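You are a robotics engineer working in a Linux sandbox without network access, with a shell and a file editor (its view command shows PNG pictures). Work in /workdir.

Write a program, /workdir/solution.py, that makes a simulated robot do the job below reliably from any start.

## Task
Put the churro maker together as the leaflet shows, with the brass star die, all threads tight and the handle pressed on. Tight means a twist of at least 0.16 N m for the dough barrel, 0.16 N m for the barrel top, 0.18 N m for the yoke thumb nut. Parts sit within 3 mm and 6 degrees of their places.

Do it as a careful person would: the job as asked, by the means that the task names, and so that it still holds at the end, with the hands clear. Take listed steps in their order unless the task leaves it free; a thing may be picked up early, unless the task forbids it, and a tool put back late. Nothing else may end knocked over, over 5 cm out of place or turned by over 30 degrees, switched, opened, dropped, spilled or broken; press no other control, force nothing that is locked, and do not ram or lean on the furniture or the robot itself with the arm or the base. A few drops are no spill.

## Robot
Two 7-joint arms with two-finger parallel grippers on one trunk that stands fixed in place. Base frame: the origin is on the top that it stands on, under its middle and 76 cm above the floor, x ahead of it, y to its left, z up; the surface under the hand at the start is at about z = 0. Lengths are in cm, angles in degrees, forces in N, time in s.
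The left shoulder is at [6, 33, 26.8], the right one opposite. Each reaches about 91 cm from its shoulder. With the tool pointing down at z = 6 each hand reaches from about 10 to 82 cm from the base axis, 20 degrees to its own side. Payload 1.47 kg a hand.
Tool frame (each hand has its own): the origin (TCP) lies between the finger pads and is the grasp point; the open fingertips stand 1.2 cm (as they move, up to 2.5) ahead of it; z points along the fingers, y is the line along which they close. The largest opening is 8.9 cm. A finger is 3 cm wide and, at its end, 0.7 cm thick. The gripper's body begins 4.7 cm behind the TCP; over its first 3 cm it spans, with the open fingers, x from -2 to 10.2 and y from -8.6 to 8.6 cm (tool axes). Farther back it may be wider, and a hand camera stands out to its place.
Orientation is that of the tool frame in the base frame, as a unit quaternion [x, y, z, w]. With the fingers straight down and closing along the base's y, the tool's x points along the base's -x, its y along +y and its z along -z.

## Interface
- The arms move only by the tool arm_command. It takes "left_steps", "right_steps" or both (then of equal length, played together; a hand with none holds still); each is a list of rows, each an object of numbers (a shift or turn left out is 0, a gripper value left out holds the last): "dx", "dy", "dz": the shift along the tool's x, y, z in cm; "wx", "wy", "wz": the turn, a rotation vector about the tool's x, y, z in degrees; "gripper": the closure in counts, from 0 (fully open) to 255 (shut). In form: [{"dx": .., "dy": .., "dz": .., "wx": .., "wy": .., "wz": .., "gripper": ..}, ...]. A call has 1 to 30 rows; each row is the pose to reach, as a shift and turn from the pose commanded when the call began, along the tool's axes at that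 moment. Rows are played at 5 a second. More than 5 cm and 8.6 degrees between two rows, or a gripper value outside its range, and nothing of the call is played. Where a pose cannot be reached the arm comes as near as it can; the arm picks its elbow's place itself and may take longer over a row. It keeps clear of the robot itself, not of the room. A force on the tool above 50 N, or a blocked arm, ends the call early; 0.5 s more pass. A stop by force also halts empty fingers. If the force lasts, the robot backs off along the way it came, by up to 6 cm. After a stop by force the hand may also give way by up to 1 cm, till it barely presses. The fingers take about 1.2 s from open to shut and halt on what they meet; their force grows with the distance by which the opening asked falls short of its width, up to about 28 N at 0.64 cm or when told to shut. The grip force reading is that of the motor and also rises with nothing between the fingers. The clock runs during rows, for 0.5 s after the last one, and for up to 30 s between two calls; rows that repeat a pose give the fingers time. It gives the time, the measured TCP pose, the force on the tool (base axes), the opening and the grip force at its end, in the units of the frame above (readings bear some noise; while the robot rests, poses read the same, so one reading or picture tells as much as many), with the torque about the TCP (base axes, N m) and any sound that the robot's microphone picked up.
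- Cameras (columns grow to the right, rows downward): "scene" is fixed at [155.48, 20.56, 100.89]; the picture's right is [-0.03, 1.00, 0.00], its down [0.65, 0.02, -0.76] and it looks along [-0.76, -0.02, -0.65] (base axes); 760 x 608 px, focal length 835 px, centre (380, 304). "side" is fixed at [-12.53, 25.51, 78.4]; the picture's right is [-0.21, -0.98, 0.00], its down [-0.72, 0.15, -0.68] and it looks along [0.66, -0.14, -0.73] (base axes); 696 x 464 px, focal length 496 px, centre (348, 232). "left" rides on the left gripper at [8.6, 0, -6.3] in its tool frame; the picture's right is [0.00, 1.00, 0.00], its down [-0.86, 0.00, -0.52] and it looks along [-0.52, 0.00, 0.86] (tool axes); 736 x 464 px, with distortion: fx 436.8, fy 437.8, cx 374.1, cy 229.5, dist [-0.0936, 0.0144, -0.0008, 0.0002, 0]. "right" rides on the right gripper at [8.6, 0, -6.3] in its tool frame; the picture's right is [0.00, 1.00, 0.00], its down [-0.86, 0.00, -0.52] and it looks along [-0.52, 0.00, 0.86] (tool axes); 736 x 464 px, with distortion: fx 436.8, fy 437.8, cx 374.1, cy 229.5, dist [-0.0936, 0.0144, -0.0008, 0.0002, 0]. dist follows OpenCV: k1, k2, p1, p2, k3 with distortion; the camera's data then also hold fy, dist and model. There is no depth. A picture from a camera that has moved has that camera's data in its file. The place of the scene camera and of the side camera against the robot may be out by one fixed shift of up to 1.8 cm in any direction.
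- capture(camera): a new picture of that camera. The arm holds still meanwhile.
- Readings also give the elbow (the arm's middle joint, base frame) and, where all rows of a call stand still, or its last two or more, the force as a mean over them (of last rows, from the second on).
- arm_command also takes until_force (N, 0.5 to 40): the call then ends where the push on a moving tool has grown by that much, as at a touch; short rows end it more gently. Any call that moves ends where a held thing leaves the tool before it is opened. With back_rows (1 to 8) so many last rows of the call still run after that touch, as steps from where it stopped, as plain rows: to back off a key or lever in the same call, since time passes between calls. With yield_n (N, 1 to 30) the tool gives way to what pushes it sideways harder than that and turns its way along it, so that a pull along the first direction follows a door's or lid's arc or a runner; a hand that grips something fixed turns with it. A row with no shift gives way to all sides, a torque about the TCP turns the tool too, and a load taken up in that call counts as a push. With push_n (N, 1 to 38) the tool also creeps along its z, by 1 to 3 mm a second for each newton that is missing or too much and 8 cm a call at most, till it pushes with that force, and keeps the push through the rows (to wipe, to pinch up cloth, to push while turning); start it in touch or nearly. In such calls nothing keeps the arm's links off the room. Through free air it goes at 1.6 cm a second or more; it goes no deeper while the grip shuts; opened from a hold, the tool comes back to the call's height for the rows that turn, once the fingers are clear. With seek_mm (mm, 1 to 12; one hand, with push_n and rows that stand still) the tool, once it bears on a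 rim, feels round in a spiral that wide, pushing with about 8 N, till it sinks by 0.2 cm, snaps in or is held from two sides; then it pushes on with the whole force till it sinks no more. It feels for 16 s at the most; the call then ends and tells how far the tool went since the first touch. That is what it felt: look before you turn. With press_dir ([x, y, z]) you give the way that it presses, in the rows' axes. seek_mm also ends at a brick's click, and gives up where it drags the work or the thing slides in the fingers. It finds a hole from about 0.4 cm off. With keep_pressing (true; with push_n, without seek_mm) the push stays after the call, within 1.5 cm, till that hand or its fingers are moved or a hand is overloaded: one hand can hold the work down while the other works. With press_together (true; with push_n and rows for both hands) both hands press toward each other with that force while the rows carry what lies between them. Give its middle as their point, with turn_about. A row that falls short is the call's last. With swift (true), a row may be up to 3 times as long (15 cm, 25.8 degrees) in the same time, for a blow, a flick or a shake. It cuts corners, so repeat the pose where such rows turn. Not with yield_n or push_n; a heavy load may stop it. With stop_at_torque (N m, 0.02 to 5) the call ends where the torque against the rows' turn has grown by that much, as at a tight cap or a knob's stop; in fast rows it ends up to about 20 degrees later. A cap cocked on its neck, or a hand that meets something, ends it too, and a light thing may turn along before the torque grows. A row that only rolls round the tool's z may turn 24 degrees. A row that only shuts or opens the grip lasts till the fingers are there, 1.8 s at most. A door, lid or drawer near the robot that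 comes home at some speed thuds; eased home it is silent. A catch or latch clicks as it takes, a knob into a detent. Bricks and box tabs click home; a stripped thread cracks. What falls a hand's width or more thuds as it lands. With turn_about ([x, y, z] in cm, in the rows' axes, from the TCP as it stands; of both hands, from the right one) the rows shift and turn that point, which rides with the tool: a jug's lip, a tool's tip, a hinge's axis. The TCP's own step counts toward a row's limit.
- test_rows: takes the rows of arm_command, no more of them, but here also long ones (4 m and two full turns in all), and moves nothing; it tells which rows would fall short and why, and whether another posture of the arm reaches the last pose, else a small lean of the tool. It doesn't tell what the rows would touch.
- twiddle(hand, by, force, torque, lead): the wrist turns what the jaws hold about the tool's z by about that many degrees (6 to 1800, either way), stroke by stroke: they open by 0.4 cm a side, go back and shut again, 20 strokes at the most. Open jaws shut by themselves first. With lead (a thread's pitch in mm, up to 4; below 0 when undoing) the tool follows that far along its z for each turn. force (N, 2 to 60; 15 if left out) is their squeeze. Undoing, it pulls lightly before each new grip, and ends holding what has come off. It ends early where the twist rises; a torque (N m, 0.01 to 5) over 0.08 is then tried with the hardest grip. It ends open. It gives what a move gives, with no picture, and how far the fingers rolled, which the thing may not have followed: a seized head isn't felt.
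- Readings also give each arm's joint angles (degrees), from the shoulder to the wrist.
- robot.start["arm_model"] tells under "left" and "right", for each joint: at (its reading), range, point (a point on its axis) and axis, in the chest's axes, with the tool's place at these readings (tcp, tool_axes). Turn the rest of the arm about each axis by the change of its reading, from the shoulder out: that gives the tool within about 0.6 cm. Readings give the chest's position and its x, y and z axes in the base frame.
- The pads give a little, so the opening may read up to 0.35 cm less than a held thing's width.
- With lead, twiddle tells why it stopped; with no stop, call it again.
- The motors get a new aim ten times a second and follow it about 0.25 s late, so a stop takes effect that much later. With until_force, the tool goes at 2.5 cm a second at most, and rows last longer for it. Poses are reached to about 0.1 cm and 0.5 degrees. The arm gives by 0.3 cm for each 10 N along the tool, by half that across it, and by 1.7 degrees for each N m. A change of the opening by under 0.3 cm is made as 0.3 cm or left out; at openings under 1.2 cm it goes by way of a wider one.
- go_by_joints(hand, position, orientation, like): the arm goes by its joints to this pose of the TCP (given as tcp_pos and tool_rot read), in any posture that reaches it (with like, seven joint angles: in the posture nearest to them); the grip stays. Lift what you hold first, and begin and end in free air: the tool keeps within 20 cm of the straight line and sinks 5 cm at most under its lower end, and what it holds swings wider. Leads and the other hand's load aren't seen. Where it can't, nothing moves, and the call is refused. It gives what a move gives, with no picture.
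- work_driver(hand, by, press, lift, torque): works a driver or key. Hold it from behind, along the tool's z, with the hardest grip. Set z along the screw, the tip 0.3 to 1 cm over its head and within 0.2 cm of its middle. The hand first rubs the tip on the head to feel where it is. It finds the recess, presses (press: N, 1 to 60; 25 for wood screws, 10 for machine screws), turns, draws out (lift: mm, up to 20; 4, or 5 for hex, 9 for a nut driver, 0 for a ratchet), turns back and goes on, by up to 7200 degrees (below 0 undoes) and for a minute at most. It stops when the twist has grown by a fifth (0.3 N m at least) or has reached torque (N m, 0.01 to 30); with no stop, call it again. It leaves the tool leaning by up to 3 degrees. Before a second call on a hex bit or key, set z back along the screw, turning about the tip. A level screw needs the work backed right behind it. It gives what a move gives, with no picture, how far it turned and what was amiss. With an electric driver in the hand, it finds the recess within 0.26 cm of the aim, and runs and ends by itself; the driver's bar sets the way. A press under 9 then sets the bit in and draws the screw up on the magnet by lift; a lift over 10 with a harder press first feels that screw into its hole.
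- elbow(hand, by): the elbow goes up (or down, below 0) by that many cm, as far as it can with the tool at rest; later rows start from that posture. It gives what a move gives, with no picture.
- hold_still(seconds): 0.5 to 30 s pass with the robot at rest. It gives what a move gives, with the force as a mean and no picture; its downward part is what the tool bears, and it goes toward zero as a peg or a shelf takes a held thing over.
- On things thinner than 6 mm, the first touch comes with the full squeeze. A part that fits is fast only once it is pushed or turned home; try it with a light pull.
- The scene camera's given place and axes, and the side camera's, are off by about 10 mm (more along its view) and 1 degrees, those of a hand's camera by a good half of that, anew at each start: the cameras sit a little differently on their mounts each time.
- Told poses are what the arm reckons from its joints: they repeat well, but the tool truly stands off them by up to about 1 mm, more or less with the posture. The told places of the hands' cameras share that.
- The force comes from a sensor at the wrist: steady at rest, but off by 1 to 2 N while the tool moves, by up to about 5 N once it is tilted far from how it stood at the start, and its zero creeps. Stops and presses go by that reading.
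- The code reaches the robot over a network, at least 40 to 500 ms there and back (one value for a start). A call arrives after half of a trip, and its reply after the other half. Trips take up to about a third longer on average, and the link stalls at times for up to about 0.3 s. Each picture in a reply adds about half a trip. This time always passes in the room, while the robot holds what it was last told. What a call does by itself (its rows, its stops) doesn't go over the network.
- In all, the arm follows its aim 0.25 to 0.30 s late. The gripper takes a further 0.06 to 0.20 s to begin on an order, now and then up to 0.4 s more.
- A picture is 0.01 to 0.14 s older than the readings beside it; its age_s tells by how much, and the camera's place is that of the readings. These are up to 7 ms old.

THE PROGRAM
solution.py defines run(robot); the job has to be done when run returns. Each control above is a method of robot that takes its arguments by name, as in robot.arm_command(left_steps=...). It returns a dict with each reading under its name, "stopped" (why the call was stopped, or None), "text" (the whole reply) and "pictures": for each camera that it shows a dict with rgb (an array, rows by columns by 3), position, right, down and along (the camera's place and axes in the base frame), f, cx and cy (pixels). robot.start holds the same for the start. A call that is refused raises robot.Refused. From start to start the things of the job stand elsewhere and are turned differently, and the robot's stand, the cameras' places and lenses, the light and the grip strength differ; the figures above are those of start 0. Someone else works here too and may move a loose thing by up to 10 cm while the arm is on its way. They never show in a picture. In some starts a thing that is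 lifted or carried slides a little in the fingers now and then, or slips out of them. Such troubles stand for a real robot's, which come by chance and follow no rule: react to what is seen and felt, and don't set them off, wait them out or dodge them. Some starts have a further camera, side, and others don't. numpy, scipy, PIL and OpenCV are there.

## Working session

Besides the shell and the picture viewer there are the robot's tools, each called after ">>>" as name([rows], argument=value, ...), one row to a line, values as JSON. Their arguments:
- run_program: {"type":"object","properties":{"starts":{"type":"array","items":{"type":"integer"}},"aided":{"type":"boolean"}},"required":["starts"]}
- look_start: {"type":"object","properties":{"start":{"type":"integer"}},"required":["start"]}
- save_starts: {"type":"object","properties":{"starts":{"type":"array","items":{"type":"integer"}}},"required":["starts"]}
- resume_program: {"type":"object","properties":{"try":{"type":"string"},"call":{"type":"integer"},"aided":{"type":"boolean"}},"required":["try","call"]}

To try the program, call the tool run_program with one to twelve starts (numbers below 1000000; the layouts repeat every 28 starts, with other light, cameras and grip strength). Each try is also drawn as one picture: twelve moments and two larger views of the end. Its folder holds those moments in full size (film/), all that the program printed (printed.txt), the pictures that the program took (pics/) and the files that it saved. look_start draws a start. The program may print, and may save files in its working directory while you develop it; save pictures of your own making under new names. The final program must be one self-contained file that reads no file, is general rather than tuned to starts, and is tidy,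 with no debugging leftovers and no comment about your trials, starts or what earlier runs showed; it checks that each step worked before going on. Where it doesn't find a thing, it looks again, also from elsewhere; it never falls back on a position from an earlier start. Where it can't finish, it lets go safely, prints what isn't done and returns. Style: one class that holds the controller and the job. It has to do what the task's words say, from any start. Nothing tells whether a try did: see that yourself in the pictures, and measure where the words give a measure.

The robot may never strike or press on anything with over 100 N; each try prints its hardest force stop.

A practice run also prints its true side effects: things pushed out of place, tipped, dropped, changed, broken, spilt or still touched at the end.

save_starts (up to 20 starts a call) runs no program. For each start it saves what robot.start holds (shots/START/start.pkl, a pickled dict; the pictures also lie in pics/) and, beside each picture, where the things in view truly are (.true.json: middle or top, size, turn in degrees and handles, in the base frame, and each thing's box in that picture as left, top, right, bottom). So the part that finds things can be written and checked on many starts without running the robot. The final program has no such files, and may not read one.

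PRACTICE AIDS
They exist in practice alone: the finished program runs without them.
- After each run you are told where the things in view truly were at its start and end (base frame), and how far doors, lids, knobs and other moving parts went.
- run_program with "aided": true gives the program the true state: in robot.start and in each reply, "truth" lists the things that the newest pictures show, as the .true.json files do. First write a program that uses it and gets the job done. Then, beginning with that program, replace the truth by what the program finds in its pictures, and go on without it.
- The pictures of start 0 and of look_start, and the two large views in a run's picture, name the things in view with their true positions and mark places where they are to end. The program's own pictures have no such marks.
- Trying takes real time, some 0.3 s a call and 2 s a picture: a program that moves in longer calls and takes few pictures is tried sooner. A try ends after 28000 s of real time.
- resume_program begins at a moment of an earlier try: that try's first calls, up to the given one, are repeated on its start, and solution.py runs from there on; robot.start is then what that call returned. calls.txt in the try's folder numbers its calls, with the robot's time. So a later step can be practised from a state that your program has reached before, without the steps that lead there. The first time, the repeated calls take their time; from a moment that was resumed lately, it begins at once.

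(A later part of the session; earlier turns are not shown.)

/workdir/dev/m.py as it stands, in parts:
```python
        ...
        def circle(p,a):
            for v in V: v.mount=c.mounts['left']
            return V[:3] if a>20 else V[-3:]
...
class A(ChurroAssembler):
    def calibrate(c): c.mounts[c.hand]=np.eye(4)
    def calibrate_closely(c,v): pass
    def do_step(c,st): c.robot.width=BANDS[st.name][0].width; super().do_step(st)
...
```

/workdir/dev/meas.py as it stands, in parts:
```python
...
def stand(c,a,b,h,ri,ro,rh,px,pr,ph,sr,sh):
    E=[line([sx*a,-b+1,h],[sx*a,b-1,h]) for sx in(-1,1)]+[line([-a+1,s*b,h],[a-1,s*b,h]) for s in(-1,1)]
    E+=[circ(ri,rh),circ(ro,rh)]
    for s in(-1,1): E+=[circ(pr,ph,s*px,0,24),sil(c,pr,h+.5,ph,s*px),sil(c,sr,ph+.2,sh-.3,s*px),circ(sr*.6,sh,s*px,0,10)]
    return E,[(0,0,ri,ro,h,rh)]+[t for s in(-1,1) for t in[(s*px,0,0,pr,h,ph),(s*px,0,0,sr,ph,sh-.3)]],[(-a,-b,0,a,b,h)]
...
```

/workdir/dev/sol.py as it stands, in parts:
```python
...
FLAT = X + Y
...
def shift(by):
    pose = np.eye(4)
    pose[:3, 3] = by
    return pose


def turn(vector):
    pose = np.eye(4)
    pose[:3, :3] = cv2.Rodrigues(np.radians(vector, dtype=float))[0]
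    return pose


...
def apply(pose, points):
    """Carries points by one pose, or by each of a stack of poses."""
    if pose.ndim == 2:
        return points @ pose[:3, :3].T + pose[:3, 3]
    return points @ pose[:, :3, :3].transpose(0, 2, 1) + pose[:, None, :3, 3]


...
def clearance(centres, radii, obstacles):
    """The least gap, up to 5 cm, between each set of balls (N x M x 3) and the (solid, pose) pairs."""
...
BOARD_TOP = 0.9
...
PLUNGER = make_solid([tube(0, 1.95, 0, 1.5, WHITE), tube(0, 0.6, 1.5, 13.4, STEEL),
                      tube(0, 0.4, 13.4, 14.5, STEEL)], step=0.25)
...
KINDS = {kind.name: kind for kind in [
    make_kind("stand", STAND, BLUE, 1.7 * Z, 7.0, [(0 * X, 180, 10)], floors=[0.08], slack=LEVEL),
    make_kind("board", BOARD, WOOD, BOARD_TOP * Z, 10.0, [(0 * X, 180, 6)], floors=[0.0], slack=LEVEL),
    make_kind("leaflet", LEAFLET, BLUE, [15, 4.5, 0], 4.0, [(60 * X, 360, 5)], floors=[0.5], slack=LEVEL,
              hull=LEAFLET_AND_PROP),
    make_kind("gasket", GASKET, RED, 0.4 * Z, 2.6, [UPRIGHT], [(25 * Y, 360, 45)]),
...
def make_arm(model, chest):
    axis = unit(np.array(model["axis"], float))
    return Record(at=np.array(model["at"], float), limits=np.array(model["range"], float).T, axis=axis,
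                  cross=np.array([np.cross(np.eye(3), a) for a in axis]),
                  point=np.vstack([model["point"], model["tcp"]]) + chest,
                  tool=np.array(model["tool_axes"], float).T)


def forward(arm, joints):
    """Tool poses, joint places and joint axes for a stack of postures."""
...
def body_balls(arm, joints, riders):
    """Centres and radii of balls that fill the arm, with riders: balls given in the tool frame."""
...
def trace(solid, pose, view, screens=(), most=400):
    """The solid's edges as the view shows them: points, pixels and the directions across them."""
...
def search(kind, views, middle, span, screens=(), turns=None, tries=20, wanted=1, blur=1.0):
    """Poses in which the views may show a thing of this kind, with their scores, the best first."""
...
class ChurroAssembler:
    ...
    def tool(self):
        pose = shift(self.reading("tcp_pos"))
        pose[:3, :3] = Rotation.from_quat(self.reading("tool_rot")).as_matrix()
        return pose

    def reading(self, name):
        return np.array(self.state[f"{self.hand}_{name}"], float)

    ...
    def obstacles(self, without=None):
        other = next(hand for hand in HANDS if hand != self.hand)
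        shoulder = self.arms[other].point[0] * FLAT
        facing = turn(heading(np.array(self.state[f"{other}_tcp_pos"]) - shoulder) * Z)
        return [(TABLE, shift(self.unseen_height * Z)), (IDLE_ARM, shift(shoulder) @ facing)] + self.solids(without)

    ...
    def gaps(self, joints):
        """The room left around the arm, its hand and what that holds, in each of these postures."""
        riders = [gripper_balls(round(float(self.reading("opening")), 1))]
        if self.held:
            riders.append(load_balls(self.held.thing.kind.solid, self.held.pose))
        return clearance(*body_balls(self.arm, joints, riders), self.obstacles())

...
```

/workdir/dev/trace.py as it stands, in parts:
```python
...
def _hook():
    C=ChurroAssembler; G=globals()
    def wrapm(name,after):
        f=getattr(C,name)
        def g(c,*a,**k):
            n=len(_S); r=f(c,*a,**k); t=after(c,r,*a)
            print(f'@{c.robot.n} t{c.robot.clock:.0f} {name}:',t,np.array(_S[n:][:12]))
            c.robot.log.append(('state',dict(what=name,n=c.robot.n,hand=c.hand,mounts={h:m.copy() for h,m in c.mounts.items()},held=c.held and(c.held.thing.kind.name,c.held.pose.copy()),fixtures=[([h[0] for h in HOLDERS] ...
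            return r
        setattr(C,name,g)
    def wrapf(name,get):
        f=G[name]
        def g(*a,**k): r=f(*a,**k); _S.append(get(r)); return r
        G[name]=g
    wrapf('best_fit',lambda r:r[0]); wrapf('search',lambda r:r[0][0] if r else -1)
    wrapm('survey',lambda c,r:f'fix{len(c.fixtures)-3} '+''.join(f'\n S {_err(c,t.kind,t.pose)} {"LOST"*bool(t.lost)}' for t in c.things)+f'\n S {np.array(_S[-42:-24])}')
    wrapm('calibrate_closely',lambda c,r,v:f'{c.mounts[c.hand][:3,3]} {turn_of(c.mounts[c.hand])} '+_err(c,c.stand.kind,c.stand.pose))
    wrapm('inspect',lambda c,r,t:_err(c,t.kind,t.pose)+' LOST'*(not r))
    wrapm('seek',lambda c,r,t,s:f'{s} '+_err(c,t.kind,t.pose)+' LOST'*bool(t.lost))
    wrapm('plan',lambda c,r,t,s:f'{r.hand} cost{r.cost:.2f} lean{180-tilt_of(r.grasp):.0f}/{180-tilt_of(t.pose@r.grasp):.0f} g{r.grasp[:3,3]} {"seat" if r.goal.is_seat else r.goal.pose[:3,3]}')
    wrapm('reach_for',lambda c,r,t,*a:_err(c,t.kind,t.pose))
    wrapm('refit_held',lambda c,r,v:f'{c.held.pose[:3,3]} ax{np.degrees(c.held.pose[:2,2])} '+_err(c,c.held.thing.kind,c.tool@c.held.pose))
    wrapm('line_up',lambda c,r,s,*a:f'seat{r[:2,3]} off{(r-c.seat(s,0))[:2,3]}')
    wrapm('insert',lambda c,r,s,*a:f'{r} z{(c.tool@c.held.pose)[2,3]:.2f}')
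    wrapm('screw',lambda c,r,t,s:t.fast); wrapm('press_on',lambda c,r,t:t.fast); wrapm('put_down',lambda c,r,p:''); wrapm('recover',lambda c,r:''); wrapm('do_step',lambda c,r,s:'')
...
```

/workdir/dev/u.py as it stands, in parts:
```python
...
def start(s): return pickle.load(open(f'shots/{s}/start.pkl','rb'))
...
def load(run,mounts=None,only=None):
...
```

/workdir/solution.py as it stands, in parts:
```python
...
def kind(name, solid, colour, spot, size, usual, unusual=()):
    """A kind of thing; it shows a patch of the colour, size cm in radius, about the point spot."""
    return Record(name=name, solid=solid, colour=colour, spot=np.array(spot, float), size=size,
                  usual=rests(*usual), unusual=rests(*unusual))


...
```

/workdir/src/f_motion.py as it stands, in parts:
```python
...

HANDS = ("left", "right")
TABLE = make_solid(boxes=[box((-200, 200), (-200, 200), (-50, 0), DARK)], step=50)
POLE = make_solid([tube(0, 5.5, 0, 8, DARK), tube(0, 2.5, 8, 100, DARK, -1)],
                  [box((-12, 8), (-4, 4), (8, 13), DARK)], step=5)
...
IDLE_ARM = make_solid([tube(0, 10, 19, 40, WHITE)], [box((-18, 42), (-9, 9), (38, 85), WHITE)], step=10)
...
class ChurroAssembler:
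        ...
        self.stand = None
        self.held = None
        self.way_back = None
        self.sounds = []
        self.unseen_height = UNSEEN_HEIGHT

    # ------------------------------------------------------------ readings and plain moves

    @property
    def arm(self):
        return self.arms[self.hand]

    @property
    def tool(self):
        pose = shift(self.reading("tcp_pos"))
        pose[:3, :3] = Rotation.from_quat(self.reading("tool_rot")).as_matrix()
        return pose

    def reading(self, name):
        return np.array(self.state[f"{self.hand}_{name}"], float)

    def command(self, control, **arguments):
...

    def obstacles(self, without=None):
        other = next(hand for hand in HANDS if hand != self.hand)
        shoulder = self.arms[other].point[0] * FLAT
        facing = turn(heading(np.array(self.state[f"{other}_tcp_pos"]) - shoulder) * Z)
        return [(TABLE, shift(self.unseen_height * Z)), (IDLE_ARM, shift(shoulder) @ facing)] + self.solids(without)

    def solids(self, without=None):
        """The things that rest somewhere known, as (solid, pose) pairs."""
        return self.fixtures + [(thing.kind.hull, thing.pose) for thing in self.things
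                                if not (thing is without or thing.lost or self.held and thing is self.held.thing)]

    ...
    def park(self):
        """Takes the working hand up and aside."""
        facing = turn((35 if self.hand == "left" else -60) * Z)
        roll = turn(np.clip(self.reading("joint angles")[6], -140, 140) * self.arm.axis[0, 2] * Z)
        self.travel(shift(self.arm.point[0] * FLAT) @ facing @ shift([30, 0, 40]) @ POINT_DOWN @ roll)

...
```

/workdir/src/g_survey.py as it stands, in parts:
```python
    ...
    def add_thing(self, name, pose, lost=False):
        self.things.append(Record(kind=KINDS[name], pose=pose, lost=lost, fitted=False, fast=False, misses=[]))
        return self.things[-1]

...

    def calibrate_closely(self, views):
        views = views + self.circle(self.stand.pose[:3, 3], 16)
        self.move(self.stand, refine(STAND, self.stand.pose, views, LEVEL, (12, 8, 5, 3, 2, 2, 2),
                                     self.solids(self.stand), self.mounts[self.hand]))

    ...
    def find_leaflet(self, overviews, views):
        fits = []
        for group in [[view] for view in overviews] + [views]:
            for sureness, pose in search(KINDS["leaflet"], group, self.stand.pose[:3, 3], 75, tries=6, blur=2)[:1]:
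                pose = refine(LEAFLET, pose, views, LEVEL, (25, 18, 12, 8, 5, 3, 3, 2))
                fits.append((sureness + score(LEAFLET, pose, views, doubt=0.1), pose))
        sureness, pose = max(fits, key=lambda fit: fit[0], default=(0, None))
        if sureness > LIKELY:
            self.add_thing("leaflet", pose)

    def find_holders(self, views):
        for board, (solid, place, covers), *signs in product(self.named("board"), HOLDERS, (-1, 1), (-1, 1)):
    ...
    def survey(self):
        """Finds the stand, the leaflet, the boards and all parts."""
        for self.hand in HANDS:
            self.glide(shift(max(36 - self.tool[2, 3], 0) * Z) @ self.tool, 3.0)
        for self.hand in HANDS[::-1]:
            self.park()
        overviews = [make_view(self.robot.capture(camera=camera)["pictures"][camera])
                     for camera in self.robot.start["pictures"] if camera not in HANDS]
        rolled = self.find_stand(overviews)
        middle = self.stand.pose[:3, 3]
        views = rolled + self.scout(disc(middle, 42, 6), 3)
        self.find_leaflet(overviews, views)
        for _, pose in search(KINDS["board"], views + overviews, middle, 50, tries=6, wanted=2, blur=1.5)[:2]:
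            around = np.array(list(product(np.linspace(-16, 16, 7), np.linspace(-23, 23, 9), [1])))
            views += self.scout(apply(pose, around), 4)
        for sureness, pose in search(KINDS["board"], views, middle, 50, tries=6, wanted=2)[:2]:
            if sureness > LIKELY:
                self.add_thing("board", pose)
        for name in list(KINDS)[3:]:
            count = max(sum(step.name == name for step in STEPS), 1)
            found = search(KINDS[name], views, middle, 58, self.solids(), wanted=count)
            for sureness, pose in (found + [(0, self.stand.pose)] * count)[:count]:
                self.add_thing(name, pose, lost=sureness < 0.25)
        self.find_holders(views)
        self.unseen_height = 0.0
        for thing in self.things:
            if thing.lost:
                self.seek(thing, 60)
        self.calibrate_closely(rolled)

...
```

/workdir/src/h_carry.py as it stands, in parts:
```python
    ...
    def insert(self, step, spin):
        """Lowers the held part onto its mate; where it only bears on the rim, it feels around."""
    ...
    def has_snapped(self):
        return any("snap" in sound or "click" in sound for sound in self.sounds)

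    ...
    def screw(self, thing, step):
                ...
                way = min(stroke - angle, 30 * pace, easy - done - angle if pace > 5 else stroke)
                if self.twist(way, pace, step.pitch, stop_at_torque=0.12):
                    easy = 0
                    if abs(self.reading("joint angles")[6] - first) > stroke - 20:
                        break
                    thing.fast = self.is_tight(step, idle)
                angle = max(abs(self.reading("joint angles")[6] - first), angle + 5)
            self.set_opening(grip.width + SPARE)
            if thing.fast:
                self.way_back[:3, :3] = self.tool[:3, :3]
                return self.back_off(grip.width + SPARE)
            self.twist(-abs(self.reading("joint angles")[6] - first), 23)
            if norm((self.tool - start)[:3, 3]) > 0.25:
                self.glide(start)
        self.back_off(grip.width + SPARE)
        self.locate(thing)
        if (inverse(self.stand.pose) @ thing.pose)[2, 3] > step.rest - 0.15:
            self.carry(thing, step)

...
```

```bash
cd /workdir && sed -i 's/    def calibrate_closely(c,v): pass/    def calibrate_closely(c,v): pass\n    def survey(c): pass/' dev/m.py && (timeout 550 python3 dev/m.py 31 29 32 37 40 > /tmp/a.txt 2>&1 & timeout 550 python3 dev/m.py 44 45 49 50 55 > /tmp/b.txt 2>&1; wait; cat /tmp/a.txt /tmp/b.txt | uniq | tail -50)
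```

```text
29 survey 11 holders 1 [1, 21, 4, 3, 7, 7, 4, 6, 10, 7, 9, 7, 6, 7]
32 survey 14 holders 4 [1, 21, 8, 3, 1, 2, 4, 0, 3, 6, 2, 2, 1, 1, 2]
37 survey 10 holders 4 [1, 22, 2, 7, 1, 2, 3, 2, 2, 2, 1, 2, 7, 1, 1]
40 survey 13 holders 4 [1, 22, 7, 3, 3, 3, 5, 5, 3, 3, 3, 3, 4, 3, 2]
31 sim217 cpu7 saucer:l0.2 0/0 | yoke:l1.0 0/0 | mb nut:l2.2 45/21 | Giving up: the thumb nut is tight but stands too high. Not fitted: thumb nut, thumb nut, s
29 sim211 cpu6 saucer:l0.3 0/0 | yoke:l1.3 15/15 | mb nut:l0.1 0/0 | Giving up: the thumb nut is tight but stands too high. Not fitted: thumb nut, thumb nut, s
32 sim201 cpu7 saucer:l0.4 0/0 | yoke:l2.1 30/30 | mb nut:l0.1 0/0 | Giving up: the thumb nut is tight but stands too high. Not fitted: thumb nut, thumb nut, s
37 sim209 cpu7 saucer:l1.5 15/15 | yoke:l0.8 0/0 | mb nut:l0.1 0/0 | Giving up: the thumb nut is tight but stands too high. Not fitted: thumb nut, thumb nut, s
40 sim211 cpu5 saucer:l1.0 15/15 | yoke:l0.7 0/0 | mb nut:l0.1 0/0 | Giving up: the thumb nut is tight but stands too high. Not fitted: thumb nut, thumb nut, s
44 survey 10 holders 4 [1, 23, 8, 3, 1, 1, 2, 1, 2, 2, 2, 1, 25, 1, 1]
45 survey 9 holders 4 [1, 22, 8, 3, 1, 2, 2, 2, 2, 4, 1, 5, 1, 2, 1]
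49 survey 13 holders 4 [2, 18, 3, 8, 4, 6, 7, 7, 6, 4, 4, 3, 3, 6, 4]
50 survey 11 holders 4 [1, 22, 3, 7, 1, 2, 5, 3, 3, 1, 2, 4, 0, 2, 3]
55 survey 10 holders 4 [1, 23, 8, 3, 1, 2, 2, 1, 1, 2, 1, 1, 3, 1, 2]
44 sim89 cpu10 saucer:l0.2 0/0 | Trying again: there is no clear way. | Trying again: there is no clear way. | Trying again: there is no clear way. | Trying again: there is no clear way. | Trying again: there is no clear way. | Trying again: there is no clear way. | Trying again: there is no clear way. | Trying again: there is no clear way. | Trying again: there is no clear way. | Trying again: there is no clear way. | Trying again: there is no clear way. | Trying again: there is no clear way. | Trying again: there is no clear way. | Trying again: there is no clear way. | Giving up: the yoke didn't get into its place. Not fitted: yoke, thumb nut, thumb nut, sta
45 sim210 cpu7 saucer:l0.2 0/0 | yoke:l0.7 0/0 | mb nut:l0.1 0/0 | Giving up: the thumb nut is tight but stands too high. Not fitted: thumb nut, thumb nut, s
49 sim209 cpu6 saucer:l0.3 0/0 | yoke:l0.7 0/0 | mb nut:l0.1 0/0 | Giving up: the thumb nut is tight but stands too high. Not fitted: thumb nut, thumb nut, s
50 sim208 cpu6 saucer:l1.0 15/15 | yoke:l0.8 0/0 | mb nut:l0.1 0/0 | Giving up: the thumb nut is tight but stands too high. Not fitted: thumb nut, thumb nut, s
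55 sim202 cpu7 saucer:l0.4 0/0 | yoke:l0.4 0/0 | mb nut:l0.1 0/0 | Giving up: the thumb nut is tight but stands too high. Not fitted: thumb nut, thumb nut, s
```

```bash
cd /workdir && python3 - <<'E'
s=open('src/h_carry.py').read()
s=s.replace("""            if thing.fast:
                self.way_back[:3, :3] = self.tool[:3, :3]
""","""            if thing.fast:
                thing.pose[2, 3], self.way_back[:3, :3] = step.seat, self.tool[:3, :3]
""")
open('src/h_carry.py','w').write(s)
s=open('src/g_survey.py').read()
s=s.replace('''    def calibrate_closely(self, views):
        views = views + self.circle(self.stand.pose[:3, 3], 16)
''','''    def calibrate_closely(self, views, away=14):
        """Adds nearer views of the stand, which tell a shift of the camera from a turn."""
        views += self.circle(self.stand.pose[:3, 3], away)
''').replace('''        for sureness, pose in search(KINDS["board"], views, middle''','''        self.calibrate_closely(views, 21)
        for sureness, pose in search(KINDS["board"], views, middle''').replace("        self.calibrate_closely(rolled)","        self.calibrate_closely(views[:3] + views[-3:])").replace("        rolled = self.find_stand","        views = self.find_stand").replace("views = rolled + self.scout","views += self.scout")
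s=s.replace('''            self.add_thing("leaflet", pose)
''','''            self.add_thing("leaflet", pose)
            self.unseen_height = BOARD_TOP + PLUNGER.height
''')
open('src/g_survey.py','w').write(s)
s=open('dev/trace.py').read().replace("lambda c,r,v:f'{c.mounts","lambda c,r,*v:f'{c.mounts"); open('dev/trace.py','w').write(s)
s=open('dev/m.py').read().replace("a>20","a>25").replace("    def survey(c): pass","""    def survey(c): pass
    def way_to(c,g):
        try: return super().way_to(g)
        except RuntimeError:
            q=np.linspace(c.reading('joint angles'),g,12); P,R=body_balls(c.arm,q,[]); print(c.hand,q[0],g,c.gaps(q),[(i,round(clearance(P[:,i:i+1],R[i],c.obstacles()).min(),1)) for i in range(7)]); raise LookupError('way')"""); open('dev/m.py','w').write(s)
E
rm dev/th{29,49}.pkl; (timeout 550 python3 dev/m.py 31 29 32 37 40 > /tmp/a.txt 2>&1 & timeout 550 python3 dev/m.py 44 45 49 50 55 > /tmp/b.txt 2>&1; wait; cat /tmp/a.txt /tmp/b.txt | uniq | cut -c1-420| tail -50)
```

```text
29 survey 9 holders 4 [1, 21, 3, 7, 2, 1, 2, 2, 2, 2, 2, 3, 2, 2, 1]
   mock: rows out of reach [86.19 22.85  4.11]
31 sim1178 cpu36 saucer:l0.2 0/0 | yoke:l1.0 0/0 | mb nut:l2.2 45/21 | mb nut:l0.1 0/0 | ar die:l0.6 0/0 | gasket:l0.0 0/0 | barrel:l0.1 0/0 | lunger:l0.5 15/15 | el top:l0.8 15/15 | handle:l2.4 30/30 | handle:l0.1 0/0 | handle:l0.1 0/0 | handle:l0.1 0/0 | handle:l0.1 0/0 | handle:l0.1 0/0 | handle:l0.1 0/0 | handle:l0.1 0/0 | handle:l0.1 0/0
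   mock: rows out of reach [21.81 26.58  3.52]
29 sim1187 cpu33 saucer:l0.3 0/0 | yoke:l1.7 15/15 | mb nut:l0.1 0/0 | mb nut:l0.5 15/15 | ar die:l2.0 15/34 | gasket:l0.1 0/0 | barrel:l0.1 0/0 | lunger:l0.4 15/15 | el top:l3.3 45/45 | handle:l0.1 0/0 | handle:l0.1 0/0 | handle:l0.1 0/0 | handle:l0.1 0/0 | handle:l0.1 0/0 | handle:l0.1 0/0 | handle:l0.1 0/0 | handle:l0.1 0/0 | handle:l0.1 0/0
32 sim1193 cpu33 saucer:l0.4 0/0 | yoke:l2.1 30/30 | mb nut:l0.1 0/0 | mb nut:l0.1 0/0 | ar die:l1.8 15/32 | gasket:l0.1 0/0 | barrel:l2.9 45/51 | lunger:l0.1 0/0 | el top:l0.1 0/0 | handle:l1.2 15/20 | handle:l0.1 0/0 | handle:l0.1 0/0 | handle:l0.1 0/0 | handle:l0.1 0/0 | handle:l0.1 0/0 | handle:l0.1 0/0 | handle:l0.1 0/0 | handle:l0.1 0/0
37 sim1229 cpu34 saucer:l1.5 15/15 | yoke:l0.8 0/0 | mb nut:l0.1 0/0 | mb nut:l0.5 15/15 | ar die:l0.5 0/0 | gasket:l0.1 0/0 | barrel:l2.9 45/49 | lunger:l5.7 105/10* | lunger:l4.0 45/45 | el top:l0.1 0/0 | handle:l0.1 0/0 | handle:l0.1 0/0 | handle:l0.1 0/0 | handle:l0.1 0/0 | handle:l0.1 0/0 | handle:l0.1 0/0 | handle:l0.1 0/0 | handle:l0.1 0/0
40 sim1201 cpu37 saucer:l1.0 15/15 | yoke:l0.7 0/0 | mb nut:l0.1 0/0 | mb nut:l0.1 0/0 | ar die:r1.8 0/0 | gasket:r1.2 0/0 | barrel:r1.3 0/0 | lunger:l0.1 0/0 | el top:l0.1 0/0 | handle:l0.1 0/0 | handle:l0.1 0/0 | handle:l0.1 0/0 | handle:l0.1 0/0 | handle:l0.1 0/0 | handle:l0.1 0/0 | handle:l0.1 0/0 | handle:l0.1 0/0 | handle:l0.1 0/0
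Traceback (most recent call last):
  File "/workdir/dev/m.py", line 1, in <module>
    from mock import *
  File "/workdir/dev/mock.py", line 1, in <module>
    from u import *
  File "/workdir/dev/u.py", line 9, in <module>
    cv2.setNumThreads(1)
    ^^^
NameError: name 'cv2' is not defined
```

```bash
cd /workdir && python3 - <<'E'
s=open('src/f_motion.py').read()
i=s.index("    def obstacles("); j=s.index("    def solids")
s=s[:i]+'''    def obstacles(self, without=None):
        parked = shift(self.arms[self.other_hand].point[0] * FLAT) @ turn(PARKED[self.other_hand] * Z)
        return [(TABLE, shift(self.unseen_height * Z)), (IDLE_ARM, parked)] + self.solids(without)

'''+s[j:]
s=s.replace('''    @property
    def arm(self):''','''    @property
    def other_hand(self):
        return HANDS[self.hand == HANDS[0]]

    @property
    def arm(self):''').replace('HANDS = ("left", "right")\n','HANDS = ("left", "right")\nPARKED = {"left": 35, "right": -60}    # where an idle arm faces\n').replace('turn((35 if self.hand == "left" else -60) * Z)','turn(PARKED[self.hand] * Z)')
open('src/f_motion.py','w').write(s)
s=open('src/h_carry.py').read().replace("next(hand for hand in HANDS if hand != self.hand)","self.other_hand"); open('src/h_carry.py','w').write(s)
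s=open('dev/m.py').read().replace("    def survey(c): pass","    def survey(c): pass\n    def has_snapped(c): return c.held.thing.kind.name=='handle'"); open('dev/m.py','w').write(s)
E
dev/build.sh dev/rec.py dev/trace.py; (timeout 550 python3 dev/m.py 40 55 > /tmp/a.txt 2>&1 & timeout 550 python3 dev/m.py 44 45 49 > /tmp/b.txt 2>&1; wait; cat /tmp/a.txt /tmp/b.txt | uniq | cut -c1-420| tail -50); python3 -c "
import sys;sys.path.insert(0,'dev')
from u import *
a=make_arm(start(0)['arm_model']['left'],np.array([0,0,26.8])); print(a.limits); print(forward(a,np.array([[0,0,0,90,0,90,0.]]))[1], a.axis[0])
T,F=pickle.load(open('dev/th44.pkl','rb')); print(apply(T[1][1],np.array([[-21,29.7,0],[21,29.7,0],[-21,0,0],[21,0,0]])),[(n,p[:2,3].round()) for n,p in T])"
```

```text
1675 solution.py
40 sim716 cpu29 saucer:l1.0 15/15 | yoke:l0.7 0/0 | mb nut:l0.1 0/0 | mb nut:l0.1 0/0 | ar die:r1.8 0/0 | gasket:r1.2 0/0 | barrel:l0.1 0/0 | lunger:l0.1 0/0 | el top:l0.1 0/0 | handle:l0.1 0/0
55 sim743 cpu22 saucer:l0.4 0/0 | yoke:l0.4 0/0 | mb nut:l0.1 0/0 | mb nut:l0.1 0/0 | ar die:l1.9 15/34 | gasket:l0.2 0/0 | barrel:l2.6 45/48 | lunger:l7.1 120/28* | lunger:l3.6 30/60 | el top:l0.6 15/3 | handle:l0.8 15/15
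49 survey 12 holders 4 [2, 18, 3, 8, 3, 2, 3, 4, 4, 2, 3, 3, 2, 3, 2]
left [  72.8   16.7    0.   115.1    0.    33.2 -115. ] [ 72.77  32.04   0.    85.99   0.01  61.95 -30.  ] [ 3.05  1.43  0.04 -1.02 -1.64 -1.8  -1.82 -1.33 -0.43  0.75  2.12  2.83] [(0, np.float64(5.0)), (1, np.float64(5.0)), (2, np.float64(5.0)), (3, np.float64(5.0)), (4, np.float64(5.0)), (5, np.float64(5.0)), (6, np.float64(5.0))]
44 sim62 cpu4 saucer:l0.2 0/0 | Giving up: way. Not fitted: yoke, thumb nut, thumb nut, star die, gasket, barrel, plunger,
45 sim251 cpu8 saucer:l0.2 0/0 | yoke:l0.7 0/0 | mb nut:l0.1 0/0 | mb nut:l5.9 105/16* | Giving up: the thumb nut can't be gripped where it lies. Not fitted: thumb nut, star die, 
49 sim252 cpu7 saucer:l0.3 0/0 | yoke:l0.8 0/0 | mb nut:l0.1 0/0 | mb nut:l5.5 105/16* | Giving up: the thumb nut can't be gripped where it lies. Not fitted: thumb nut, star die, 
[[-175. -116. -175.   -3. -175.  -95. -175.]
 [ 175.  118.  175.  181.  175.  178.  175.]]
[[[ 6.   33.   26.8 ]
  [ 6.   33.   26.8 ]
  [ 6.01 33.01 56.1 ]
  [11.26 33.   56.11]
  [45.51 33.   63.85]
  [45.51 33.   63.85]
  [53.1  33.   54.14]]] [ 0.  0. -1.]
[[13.79 21.31 26.31]
 [42.74 51.74 26.35]
 [24.56 11.09  0.59]
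 [53.51 41.52  0.62]] [('stand', array([55.,  0.])), ('leaflet', array([39., 26.])), ('board', array([ 33., -15.])), ('board', array([68., 23.])), ('gasket', array([ 30., -19.])), ('barrel top', array([74., 13.])), ('drip saucer', array([ 37., -12.])), ('star die', array([ 36., -23.])), ('plain die', array([ 44., -19.])), ('handle', array([68., 19.])), ('thumb nut', array([82., 12.])), ('thumb nut', array([71., 42.])), ('plunger', array([80., 26.])), ('yoke', array([ 24., -26.])), ('barrel', array([54., 33.]))]
```

>>> run_program(starts=[30,39,48,31], aided=true)

```text
start 30: the program ran to its end; ended at 1310 s after 667 calls; force stops 1, the hardest at 115 N; side effects: none; picture: runs/010_start30/film.png
truly, at the start (base frame, cm): churro maker stand middle [46.8, 19.9, 4.4], turned 32.0 degrees; drip saucer middle [34.4, 3.9, 1.7], turned 39.0 degrees; two-armed yoke middle [18.7, 3.3, 1.8], turned -140.0 degrees; star die middle [30.1, -10.4, 2.5], turned -160.0 degrees; die gasket middle [26.7, -2.4, 1.9], turned 39.0 degrees; dough plunger middle [71.5, 41.5, 8.2], turned 106.0 degrees; yoke thumb nut middle [66.1, 26.7, 2.0], turned 114.0 degrees; yoke thumb nut middle [84.1, 27.1, 2.0], turned 91.0 degrees; dough barrel middle [60.2, 39.4, 6.4], turned 39.0 degrees; barrel top middle [73.0, 31.9, 2.0], turned -174.0 degrees; cross handle middle [83.2, 38.9, 1.1], turned 127.0 degrees; plain die middle [40.7, -3.8, 2.6], turned 39.0 degrees; churro maker leaflet middle [33.9, 51.8, 13.3], turned 42.0 degrees; churro die board middle [29.9, 1.5, 1.2], turned 39.0 degrees
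truly, at the end (base frame, cm): churro maker stand middle [46.8, 19.9, 4.4], turned 32.0 degrees; drip saucer middle [46.8, 19.8, 2.6], turned -65.0 degrees; two-armed yoke middle [46.8, 19.8, 7.5], turned -148.0 degrees; star die middle [46.9, 19.8, 7.7], turned 81.0 degrees; die gasket middle [47.0, 19.8, 9.3], turned 29.0 degrees; dough plunger middle [71.5, 41.5, 8.2], turned 106.0 degrees; yoke thumb nut middle [41.5, 16.6, 8.7], turned -60.0 degrees; yoke thumb nut middle [52.1, 23.1, 8.7], turned 71.0 degrees; dough barrel middle [60.2, 39.4, 6.4], turned 39.0 degrees; barrel top middle [73.0, 31.9, 2.0], turned -174.0 degrees; cross handle middle [83.2, 38.9, 1.1], turned 127.0 degrees; churro maker leaflet middle [33.9, 51.8, 13.3], turned 42.0 degrees
Trying again: the gasket slipped out of the fingers.
Giving up: the gasket isn't found. Not fitted: gasket, barrel, plunger, barrel top, handle.
END sim 1309 real 1472 cpu 78 calls 667

start 39: the program ran to its end; ended at 1226 s after 715 calls; force stops 0; side effects: none; picture: runs/010_start39/film.png
truly, at the start (base frame, cm): churro maker stand middle [51.0, 26.1, 4.4], turned 45.0 degrees; drip saucer middle [35.5, 9.5, 1.7], turned 48.0 degrees; two-armed yoke middle [16.3, 9.9, 1.8], turned 52.0 degrees; star die middle [34.1, -6.1, 2.5], turned 88.0 degrees; die gasket middle [28.8, 2.1, 1.9], turned 48.0 degrees; dough plunger middle [72.3, 45.6, 8.2], turned 33.0 degrees; yoke thumb nut middle [69.5, 32.9, 2.0], turned 48.0 degrees; yoke thumb nut middle [79.8, 41.5, 2.0], turned 101.0 degrees; dough barrel middle [55.4, 48.7, 6.4], turned 48.0 degrees; barrel top middle [62.9, 42.0, 2.0], turned 48.0 degrees; cross handle middle [71.2, 53.1, 2.0], turned 140.0 degrees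; churro maker leaflet middle [29.4, 55.1, 13.3], turned 41.0 degrees; plain die middle [43.0, 2.9, 2.6], turned 48.0 degrees; churro die board middle [31.4, 6.5, 1.2], turned 48.0 degrees
truly, at the end (base frame, cm): churro maker stand middle [51.0, 26.1, 4.4], turned 45.0 degrees; drip saucer middle [49.5, 9.6, 0.8], turned -22.0 degrees; two-armed yoke middle [16.3, 9.9, 1.8], turned 52.0 degrees; star die middle [34.0, -6.1, 2.5], turned 88.0 degrees; die gasket middle [28.8, 2.1, 1.9], turned 48.0 degrees; dough plunger middle [72.3, 45.6, 8.2], turned 33.0 degrees; yoke thumb nut middle [69.5, 32.9, 2.0], turned 48.0 degrees; yoke thumb nut middle [79.8, 41.5, 2.0], turned 101.0 degrees; dough barrel middle [55.4, 48.7, 6.4], turned 48.0 degrees; barrel top middle [62.9, 42.0, 2.0], turned 48.0 degrees; cross handle middle [71.2, 53.1, 2.0], turned 140.0 degrees; churro maker leaflet middle [29.4, 55.1, 13.3], turned 41.0 degrees
Trying again: the drip saucer didn't go onto the stand.
Giving up: the drip saucer didn't get into its place. Not fitted: drip saucer, yoke, thumb nut, thumb nut, star die, gasket, barreEND sim 1226 real 1461 cpu 77 calls 715

start 48: the program ran to its end; ended at 1484 s after 1101 calls; force stops 1, the hardest at 73 N; side effects: none; picture: runs/010_start48/film.png
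truly, at the start (base frame, cm): churro maker stand middle [49.0, 26.0, 4.4], turned 54.0 degrees; drip saucer middle [35.9, 8.2, 1.7], turned 48.0 degrees; two-armed yoke middle [17.7, 12.1, 1.8], turned -152.0 degrees; star die middle [27.2, -8.6, 1.6], turned -172.0 degrees; die gasket middle [29.2, 0.8, 1.9], turned 48.0 degrees; dough plunger middle [71.5, 35.7, 8.2], turned -123.0 degrees; yoke thumb nut middle [73.5, 30.3, 2.0], turned 146.0 degrees; yoke thumb nut middle [68.1, 59.9, 1.1], turned 176.0 degrees; dough barrel middle [56.3, 47.0, 6.4], turned 48.0 degrees; barrel top middle [66.7, 41.1, 2.0], turned -38.0 degrees; cross handle middle [79.1, 49.3, 1.6], turned -15.0 degrees; churro maker leaflet middle [28.2, 54.4, 13.3], turned 42.0 degrees; plain die middle [43.3, 1.4, 2.6], turned 48.0 degrees; churro die board middle [31.8, 5.1, 1.2], turned 48.0 degrees
truly, at the end (base frame, cm): churro maker stand middle [47.8, 26.6, 4.4], turned 48.0 degrees; drip saucer middle [55.3, 8.4, 0.8], turned -121.0 degrees; two-armed yoke middle [17.7, 12.1, 1.8], turned -152.0 degrees; star die middle [27.2, -8.6, 1.6], turned -172.0 degrees; die gasket middle [29.2, 0.8, 1.9], turned 48.0 degrees; dough plunger middle [71.5, 35.7, 8.2], turned -123.0 degrees; yoke thumb nut middle [73.5, 30.3, 2.0], turned 146.0 degrees; yoke thumb nut middle [68.1, 59.9, 1.1], turned 176.0 degrees; dough barrel middle [56.3, 47.0, 6.4], turned 48.0 degrees; barrel top middle [66.7, 41.1, 2.0], turned -38.0 degrees; cross handle middle [79.1, 49.3, 1.6], turned -15.0 degrees; churro maker leaflet middle [28.2, 54.4, 13.3], turned 42.0 degrees
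Trying again: the drip saucer didn't go onto the stand.
Giving up: the drip saucer didn't get into its place. Not fitted: drip saucer, yoke, thumb nut, thumb nut, star die, gasket, barreEND sim 1484 real 1880 cpu 78 calls 1101

start 31: the program ran to its end; ended at 873 s after 527 calls; force stops 0; side effects: none; picture: runs/010_start31/film.png
truly, at the start (base frame, cm): churro maker stand middle [51.5, 16.0, 4.4], turned 36.0 degrees; drip saucer middle [34.0, 1.1, 1.7], turned 36.0 degrees; two-armed yoke middle [16.0, 7.0, 1.8], turned -138.0 degrees; star die middle [22.2, -15.1, 1.6], turned 131.0 degrees; die gasket middle [25.9, -4.7, 1.9], turned 36.0 degrees; dough plunger middle [74.6, 45.7, 7.3], turned 44.0 degrees; yoke thumb nut middle [52.8, 37.5, 1.1], turned -143.0 degrees; yoke thumb nut middle [71.6, 22.7, 2.0], turned -49.0 degrees; dough barrel middle [62.1, 34.9, 6.4], turned 36.0 degrees; barrel top middle [79.3, 29.4, 2.0], turned 162.0 degrees; cross handle middle [86.4, 22.8, 2.0], turned 33.0 degrees; churro maker leaflet middle [37.4, 45.8, 13.3], turned 33.0 degrees; plain die middle [39.9, -7.0, 2.6], turned 36.0 degrees; churro die board middle [29.4, -1.0, 1.2], turned 36.0 degrees
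truly, at the end (base frame, cm): churro maker stand middle [51.5, 16.0, 4.4], turned 36.0 degrees; drip saucer middle [51.5, 16.0, 2.6], turned 102.0 degrees; two-armed yoke middle [51.5, 16.0, 7.5], turned -143.0 degrees; star die middle [51.6, 16.0, 7.7], turned 107.0 degrees; die gasket middle [25.7, -4.6, 1.9], turned 33.0 degrees; dough plunger middle [74.6, 45.7, 7.3], turned 44.0 degrees; yoke thumb nut middle [46.5, 12.3, 8.7], turned 171.0 degrees; yoke thumb nut middle [56.5, 19.7, 8.7], turned -66.0 degrees; dough barrel middle [62.1, 34.9, 6.4], turned 36.0 degrees; barrel top middle [79.3, 29.4, 2.0], turned 162.0 degrees; cross handle middle [86.4, 22.8, 2.0], turned 33.0 degrees; churro maker leaflet middle [37.4, 45.8, 13.3], turned 33.0 degrees
Trying again: the fingers didn't get the gasket.
Giving up: the gasket didn't get into its place. Not fitted: gasket, barrel, plunger, barrel top, handle.
END sim 873 real 1014 cpu 75 calls 527
```

```bash
cd /workdir && wc -l src/*.py | tail -9 | tr '\n' ' '; echo; grep -n -B7 -A2 -i "force on the tool [^c]\|50 N\|too \(much\|high\)" runs/010_start30/log.txt | cut -c1-200 | head -24; grep -h -o "/[0-9.]* the.*\|/[0-9.]* [a-z].*" runs/010*/log.txt | cut -d' ' -f2- | cut -c1-70 | sort | uniq -c; grep -v "^  #" runs/010_start30/log.txt | sed -n '3,60p' | cut -c1-190 | sed 's/  */ /g'
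```

```text
  198 src/a_geometry.py   111 src/b_things.py   163 src/c_robot.py   237 src/d_vision.py   105 src/e_find.py   191 src/f_motion.py   209 src/g_survey.py   388 src/h_carry.py  1602 total 
287-  #228 arm l t427 p[45.06,19.89,5.15] q[15,10,8,138,-21,38,-51] F[-0.2,-0.5,-1.3] Tz0.0 w5.64/22.4 
288-  #229 arm l t428 p[45.05,19.83,7.59] q[14,6,9,137,-19,41,-54] F[-0.4,-0.7,-2.4] Tz-0.02 w5.64/22.7 
289-  #230 go_ l t431 p[46.84,19.82,5.84] q[16,10,2,137,0,33,-100] F[0.2,-0.8,-2.0] Tz0.0 w5.64/27.7 
290-  #231 capture left
291-  #232 go_ l t433 p[46.85,19.89,15.86] q[15,-3,2,132,0,50,-101] F[0.2,-0.7,-1.8] Tz0.0 w5.64/27.8 
292-  #233 go_ l t434 p[52.04,22.81,15.82] q[12,5,0,123,0,52,-106] F[0.3,-0.7,-1.9] Tz0.0 w5.64/28.3 
293-  #234 go_ l t436 p[53.05,22.64,11.23] q[12,11,0,124,0,44,-106] F[-1.6,-0.6,2.0] Tz0.01 w5.51/25.0 stopped (left hand): the force o
294:Trying again: a move was stopped: stopped (left hand): the force on the tool passed its limit at 115 N (the readings are from after the stop); the commanded pose is now the measured one.
295-  #235 go_ l t437 p[53.08,22.68,15.21] q[12,7,0,122,0,50,-106] F[0.6,-0.7,-2.0] Tz0.0 w5.51/25.0 
296-  #236 go_ l t439 p[46.82,37.92,15.12] q[2,-5,-8,136,-1,49,-126] F[0.3,-1.1,-1.5] Tz0.0 w5.51/24.8 
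      1 g[ 0.   -0.    2.27] seat []
      5 g[ 0.   -0.    2.32] seat []
      1 g[ 0.   -0.    2.45] seat []
      7 g[ 0.   -0.    2.61] seat []
      1 g[ 0.05  0.05 -1.17] [59.93  8.72  2.9 ] []
      1 g[ 0.06  0.03 -1.17] [50.9   8.61  2.9 ] []
      1 g[ 0.38 -0.22 -0.97] [36.68  8.19  3.8 ] []
      1 g[ 0.44  0.44 -1.14] [23.2  -6.83  2.9 ] []
      1 g[ 0.44  0.44 -1.14] [23.21 -6.85  2.9 ] []
      1 g[ 0.48 -0.28 -1.08] [36.72  8.15  3.8 ] []
      1 g[ 0.54 -0.14 -1.08] [36.68  8.19  3.8 ] []
      1 g[ 0.56 -0.   -1.08] [50.84  8.58  2.9 ] []
      1 g[ 0.62 -0.   -1.14] [64.43 21.13  2.9 ] []
      2 g[ 0.69 -0.4   2.81] seat []
      1 g[ 0.76 -0.2   2.81] seat []
      2 g[ 0.9  -0.    2.32] seat []
      3 g[ 1.77 -0.    0.75] [64.05 21.78  2.9 ] []
      5 g[-0.    0.    2.32] seat []
      1 g[-0.    0.    2.33] seat []
      6 g[-0.    0.    2.61] seat []
      2 g[-0.    0.    4.44] seat []
      1 g[-0.    0.    4.59] seat []
      4 g[-0.   -0.    2.32] seat []
      2 g[-0.   -0.    2.61] seat []
      1 g[-0.   -0.    3.26] seat []
      2 g[-0.   0.   3.6] seat []
      1 g[-0.01 -0.01 -1.02] [50.86  8.65  2.9 ] []
      1 g[-0.11  0.43 -0.97] [36.68  8.19  3.8 ] []
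      1 g[-0.14  0.54 -1.08] [36.68  8.19  3.8 ] []
      1 g[-0.14  0.54 -1.08] [36.72  8.15  3.8 ] []
      1 g[-0.14  0.54 -1.08] [37.05  6.78  3.8 ] []
      1 g[-0.15 -0.    2.81] seat []
      1 g[-0.16  0.6  -1.14] [36.96  6.9   3.8 ] []
      6 g[-0.2   0.76  2.81] seat []
      1 g[-0.28  0.48 -1.08] [36.68  8.19  3.8 ] []
      1 g[-0.4   0.69  2.81] seat []
      1 g[-0.45 -0.78  2.32] seat []
      2 g[-0.5   0.    3.53] seat []
      1 g[-0.64  0.64  2.32] seat []
      1 g[-0.76  0.2   2.81] seat []
      1 g[-0.78 -0.45  2.32] seat []
      2 g[-0.79  0.    2.81] seat []
      5 g[-0.79 -0.    2.81] seat []
      2 g[-0.9   0.    2.32] seat []
      1 g[-1.63  0.44  2.62] seat []
      1 g[-2.01  0.    2.39] seat []
      9 g[0.   0.   2.32] seat []
      1 g[0.   0.   2.33] seat []
      6 g[0.   0.   2.61] seat []
      1 g[0.   0.   4.59] seat []
      1 g[0.   0.9  2.32] seat []
      2 g[0.  0.  3.6] seat []
      1 g[0.23 0.87 2.32] seat []
      1 g[0.45 0.78 2.32] seat []
      1 g[0.56 0.56 2.81] seat []
      1 g[0.64 0.64 2.32] seat []
      3 g[0.69 0.4  2.81] seat []
      3 g[0.78 0.45 2.32] seat []
      2 g[0.79 0.   2.81] seat []
      1 g[1.25 1.25 0.75] [21.7  -6.83  2.9 ] []
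      1 g[1.25 1.25 0.75] [21.71 -6.85  2.9 ] []
      2 stopped (left hand): the force o
     13 stopped in row 10 (left hand): t
      5 stopped in row 14 (left hand): t
      7 stopped in row 15 (left hand): t
      5 stopped in row 16 (left hand): t
      4 stopped in row 17 (left hand): t
      5 stopped in row 2 (left hand): th
      2 stopped in row 20 (left hand): t
      2 stopped in row 21 (left hand): t
      1 stopped in row 22 (left hand): t
      1 stopped in row 28 (left hand): t
     15 stopped in row 3 (left hand): th
      3 stopped in row 30 (left hand): t
     51 stopped in row 4 (left hand): th
    216 stopped in row 5 (left hand): th
     22 stopped in row 6 (left hand): th
      4 stopped in row 7 (left hand): th
      1 stopped in row 8 (left hand): th
      6 stopped in row 9 (left hand): th
@44 t91 survey: fix4 
 S stand at[46.81 19.87 4.33] tilt0.0 rel[ 0. -0. 0.] err[ 0.01 -0.03 -0.07] ttilt0 
 S leaflet at[35.33 50.2 13.45] tilt60.0 err[ 1.43 -1.6 0.15] ttilt0 
 S board at[70. 34.59 0.39] tilt0.0 err[-0. -0.01 -0.31] ttilt0 
 S board at[29.85 1.52 0.37] tilt0.0 err[-0.05 0.02 -0.83] ttilt0 
 S gasket at[26.66 -2.41 1.86] tilt0.6 err[-0.04 -0.01 -0.04] ttilt0 
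 S barrel top at[72.99 31.9 1.97] tilt0.7 err[-0.01 0. -0.03] ttilt0 
 S drip saucer at[34.36 3.96 1.76] tilt0.2 err[-0.04 0.06 0.06] ttilt0 
 S star die at[ 30.09 -10.33 2.6 ] tilt3.7 err[-0.01 0.07 0.1 ] ttilt3 
 S plain die at[40.71 -3.78 2.67] tilt0.7 err[0.01 0.02 0.07] ttilt0 
 S handle at[83.19 38.93 1.1 ] tilt1.9 err[-0.01 0.03 -0. ] ttilt0 
 S thumb nut at[84.13 27.18 1.94] tilt4.8 err[ 0.03 0.08 -0.06] ttilt0 
 S thumb nut at[66.12 26.71 1.96] tilt1.3 err[ 0.02 0.01 -0.04] ttilt0 
 S plunger at[71.42 41.48 8.02] tilt0.1 err[-0.08 -0.02 -0.18] ttilt0 
 S yoke at[18.65 3.31 1.71] tilt0.5 err[-0.05 0.01 -0.09] ttilt0 
 S barrel at[60.14 39.45 6.35] tilt0.2 err[-0.06 0.05 -0.05] ttilt0 
 S [0.52 0.55 0.32 0.35 0.42 0.49 0.57 0.11 0.63 0.66 0.77 0.77 0.76 0.67 0.76 0.6 0.71 0.67] [0.52 0.55 0.32 0.35 0.42 0.49 0.57 0.11 0.63 0.66 0.77 0.77]
@44 t91 plan: left cost0.24 lean0/0 g[0. 0. 2.61] seat []
@51 t104 inspect: drip saucer at[34.36 3.95 1.81] tilt0.0 err[-0.04 0.05 0.11] ttilt0 [0.74 0.86 0.86 0.88 0.75 0.83 0.69]
@51 t104 plan: left cost0.24 lean0/0 g[ 0. -0. 2.61] seat []
@55 t116 reach_for: drip saucer at[34.38 3.98 1.81] tilt0.0 err[-0.02 0.08 0.11] ttilt0 [0.82]
@67 t133 refit_held: [0.03 0.02 2.63] ax[ 0.15 -0. ] drip saucer at[52.26 22.76 5.11] tilt0.7 rel[ 6.17 -0.38 4.38] err[ 0.06 -0.14 -4.49] ttilt19 [0.46]
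@67 t133 line_up: seat[46.8 19.88] off[0. 0.] [0.46 0.58]
@72 t143 insert: True z1.77 [0.46 0.58]
@81 t158 inspect: drip saucer at[46.04 20.9 3.1 ] tilt8.1 rel[-0.13 1.38 2.36] err[-0.06 -0. 0.1 ] ttilt8 [0.74 0.73 0.89 0.89 0.74]
@81 t158 plan: left cost0.48 lean0/8 g[-0. 0. 2.61] seat []
@85 t170 reach_for: drip saucer at[46.05 20.9 3.1 ] tilt8.1 rel[-0.12 1.38 2.36] err[-0.05 0. 0.1 ] ttilt8 [0.84]
@94 t183 refit_held: [0.02 0.03 2.64] ax[-0.18 0.05] drip saucer at[52.07 22.14 5.14] tilt0.6 rel[ 5.68 -0.82 4.39] err[ 0.37 0.64 -3.06] ttilt53 [0.48]
@94 t183 line_up: seat[46.81 19.86] off[0. 0.] [0.48 0.53]
@99 t192 insert: True z1.75 [0.48 0.53]
@108 t207 inspect: drip saucer at[47.36 20.82 3.05] tilt7.2 rel[1.05 0.58 2.31] err[-0.04 0.02 0.15] ttilt7 [0.74 0.55 0.9 0.9 0.74]
@108 t207 plan: left cost0.41 lean0/7 g[ 0. -0. 2.61] seat []
@112 t216 reach_for: drip saucer at[47.33 20.8 3.06] tilt7.2 rel[1.01 0.58 2.31] err[-0.07 -0. 0.16] ttilt7 [0.86]
@122 t233 refit_held: [0.04 0.02 2.6 ] ax[ 0.35 -0.11] drip saucer at[51.86 22.22 4.96] tilt0.2 rel[ 5.54 -0.63 4.21] err[ 0.36 0.72 -2.94] ttilt58 [0.47]
@122 t233 line_up: seat[46.8 19.88] off[0. 0.] [0.47 0.56]
@127 t243 insert: True z1.80 [0.47 0.56]
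@136 t258 inspect: drip saucer at[47.31 21. 3.11] tilt10.9 rel[1.13 0.75 2.38] err[-0.09 -0. 0.11] ttilt8 [0.74 0.4 0.79 0.71]
@136 t258 plan: left cost0.55 lean0/11 g[ 0. -0. 2.61] seat []
@140 t268 reach_for: drip saucer at[47.31 20.99 3.11] tilt10.9 rel[1.13 0.75 2.38] err[-0.09 -0.01 0.11] ttilt8 [0.67]
@150 t284 refit_held: [-0.09 0.05 2.72] ax[2.05 0.12] drip saucer at[52.07 22.32 5.1 ] tilt2.3 rel[ 5.78 -0.66 4.35] err[ 0.27 0.62 -3.5 ] ttilt49 [0.38]
@150 t284 line_up: seat[46.8 19.88] off[0. 0.] [0.38 0.57]
@155 t293 insert: True z1.70 [0.38 0.57]
@164 t308 inspect: drip saucer at[47.15 20.73 3.06] tilt7.0 rel[0.81 0.62 2.32] err[-0.05 0.03 0.16] ttilt7 [0.76 0.39 0.8 0.89 0.74]
@164 t308 plan: left cost0.43 lean0/7 g[ 0. -0. 2.61] seat []
@168 t318 reach_for: drip saucer at[47.16 20.72 3.06] tilt7.0 rel[0.82 0.61 2.32] err[-0.04 0.02 0.16] ttilt7 [0.87]
@178 t334 refit_held: [ 0. -0.01 2.66] ax[ 0.27 -0.28] drip saucer at[52.16 22.49 5.29] tilt0.7 rel[ 5.94 -0.55 4.54] err[ 0.36 0.59 -3.61] ttilt44 [0.45]
@178 t334 line_up: seat[46.82 19.88] off[0. 0.] [0.45 0.58]
@183 t344 insert: True z1.72 [0.45 0.58]
@192 t359 inspect: drip saucer at[47.33 20.38 3.03] tilt6.4 rel[0.79 0.19 2.28] err[ 0.03 -0.02 0.13] ttilt6 [0.75 0.7 0.9 0.9 0.74]
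@192 t359 plan: left cost0.39 lean0/6 g[-0. -0. 2.61] seat []
@196 t369 reach_for: drip saucer at[47.32 20.38 3.03] tilt6.4 rel[0.78 0.19 2.28] err[ 0.02 -0.02 0.13] ttilt6 [0.84]
@208 t386 refit_held: [-0.03 0. 2.61] ax[-0.11 0.25] drip saucer at[52.15 22.65 4.97] tilt0.1 rel[ 6. -0.41 4.22] err[ 0.15 0.05 -4.53] ttilt26 [0.52]
@208 t386 line_up: seat[46.82 19.87] off[0. 0.] [0.52 0.57]
@213 t396 insert: True z1.93 [0.52 0.57]
@222 t411 inspect: drip saucer at[45.05 20.27 3.26] tilt11.7 rel[-1.18 1.38 2.52] err[-0.15 -0.13 0.26] ttilt0 [0.71 0.38 0.57 0.73]
@222 t411 plan: left cost0.56 lean0/12 g[0. 0. 2.61] seat []
@227 t425 reach_for: drip saucer at[45.04 20.28 3.26] tilt11.7 rel[-1.19 1.39 2.52] err[-0.16 -0.12 0.26] ttilt0 [0.35]
Trying again: a move was stopped: stopped (left hand): the force on the tool passed its limit at 115 N (the readings are from after the stop); the commanded pose is now the measured one.
```

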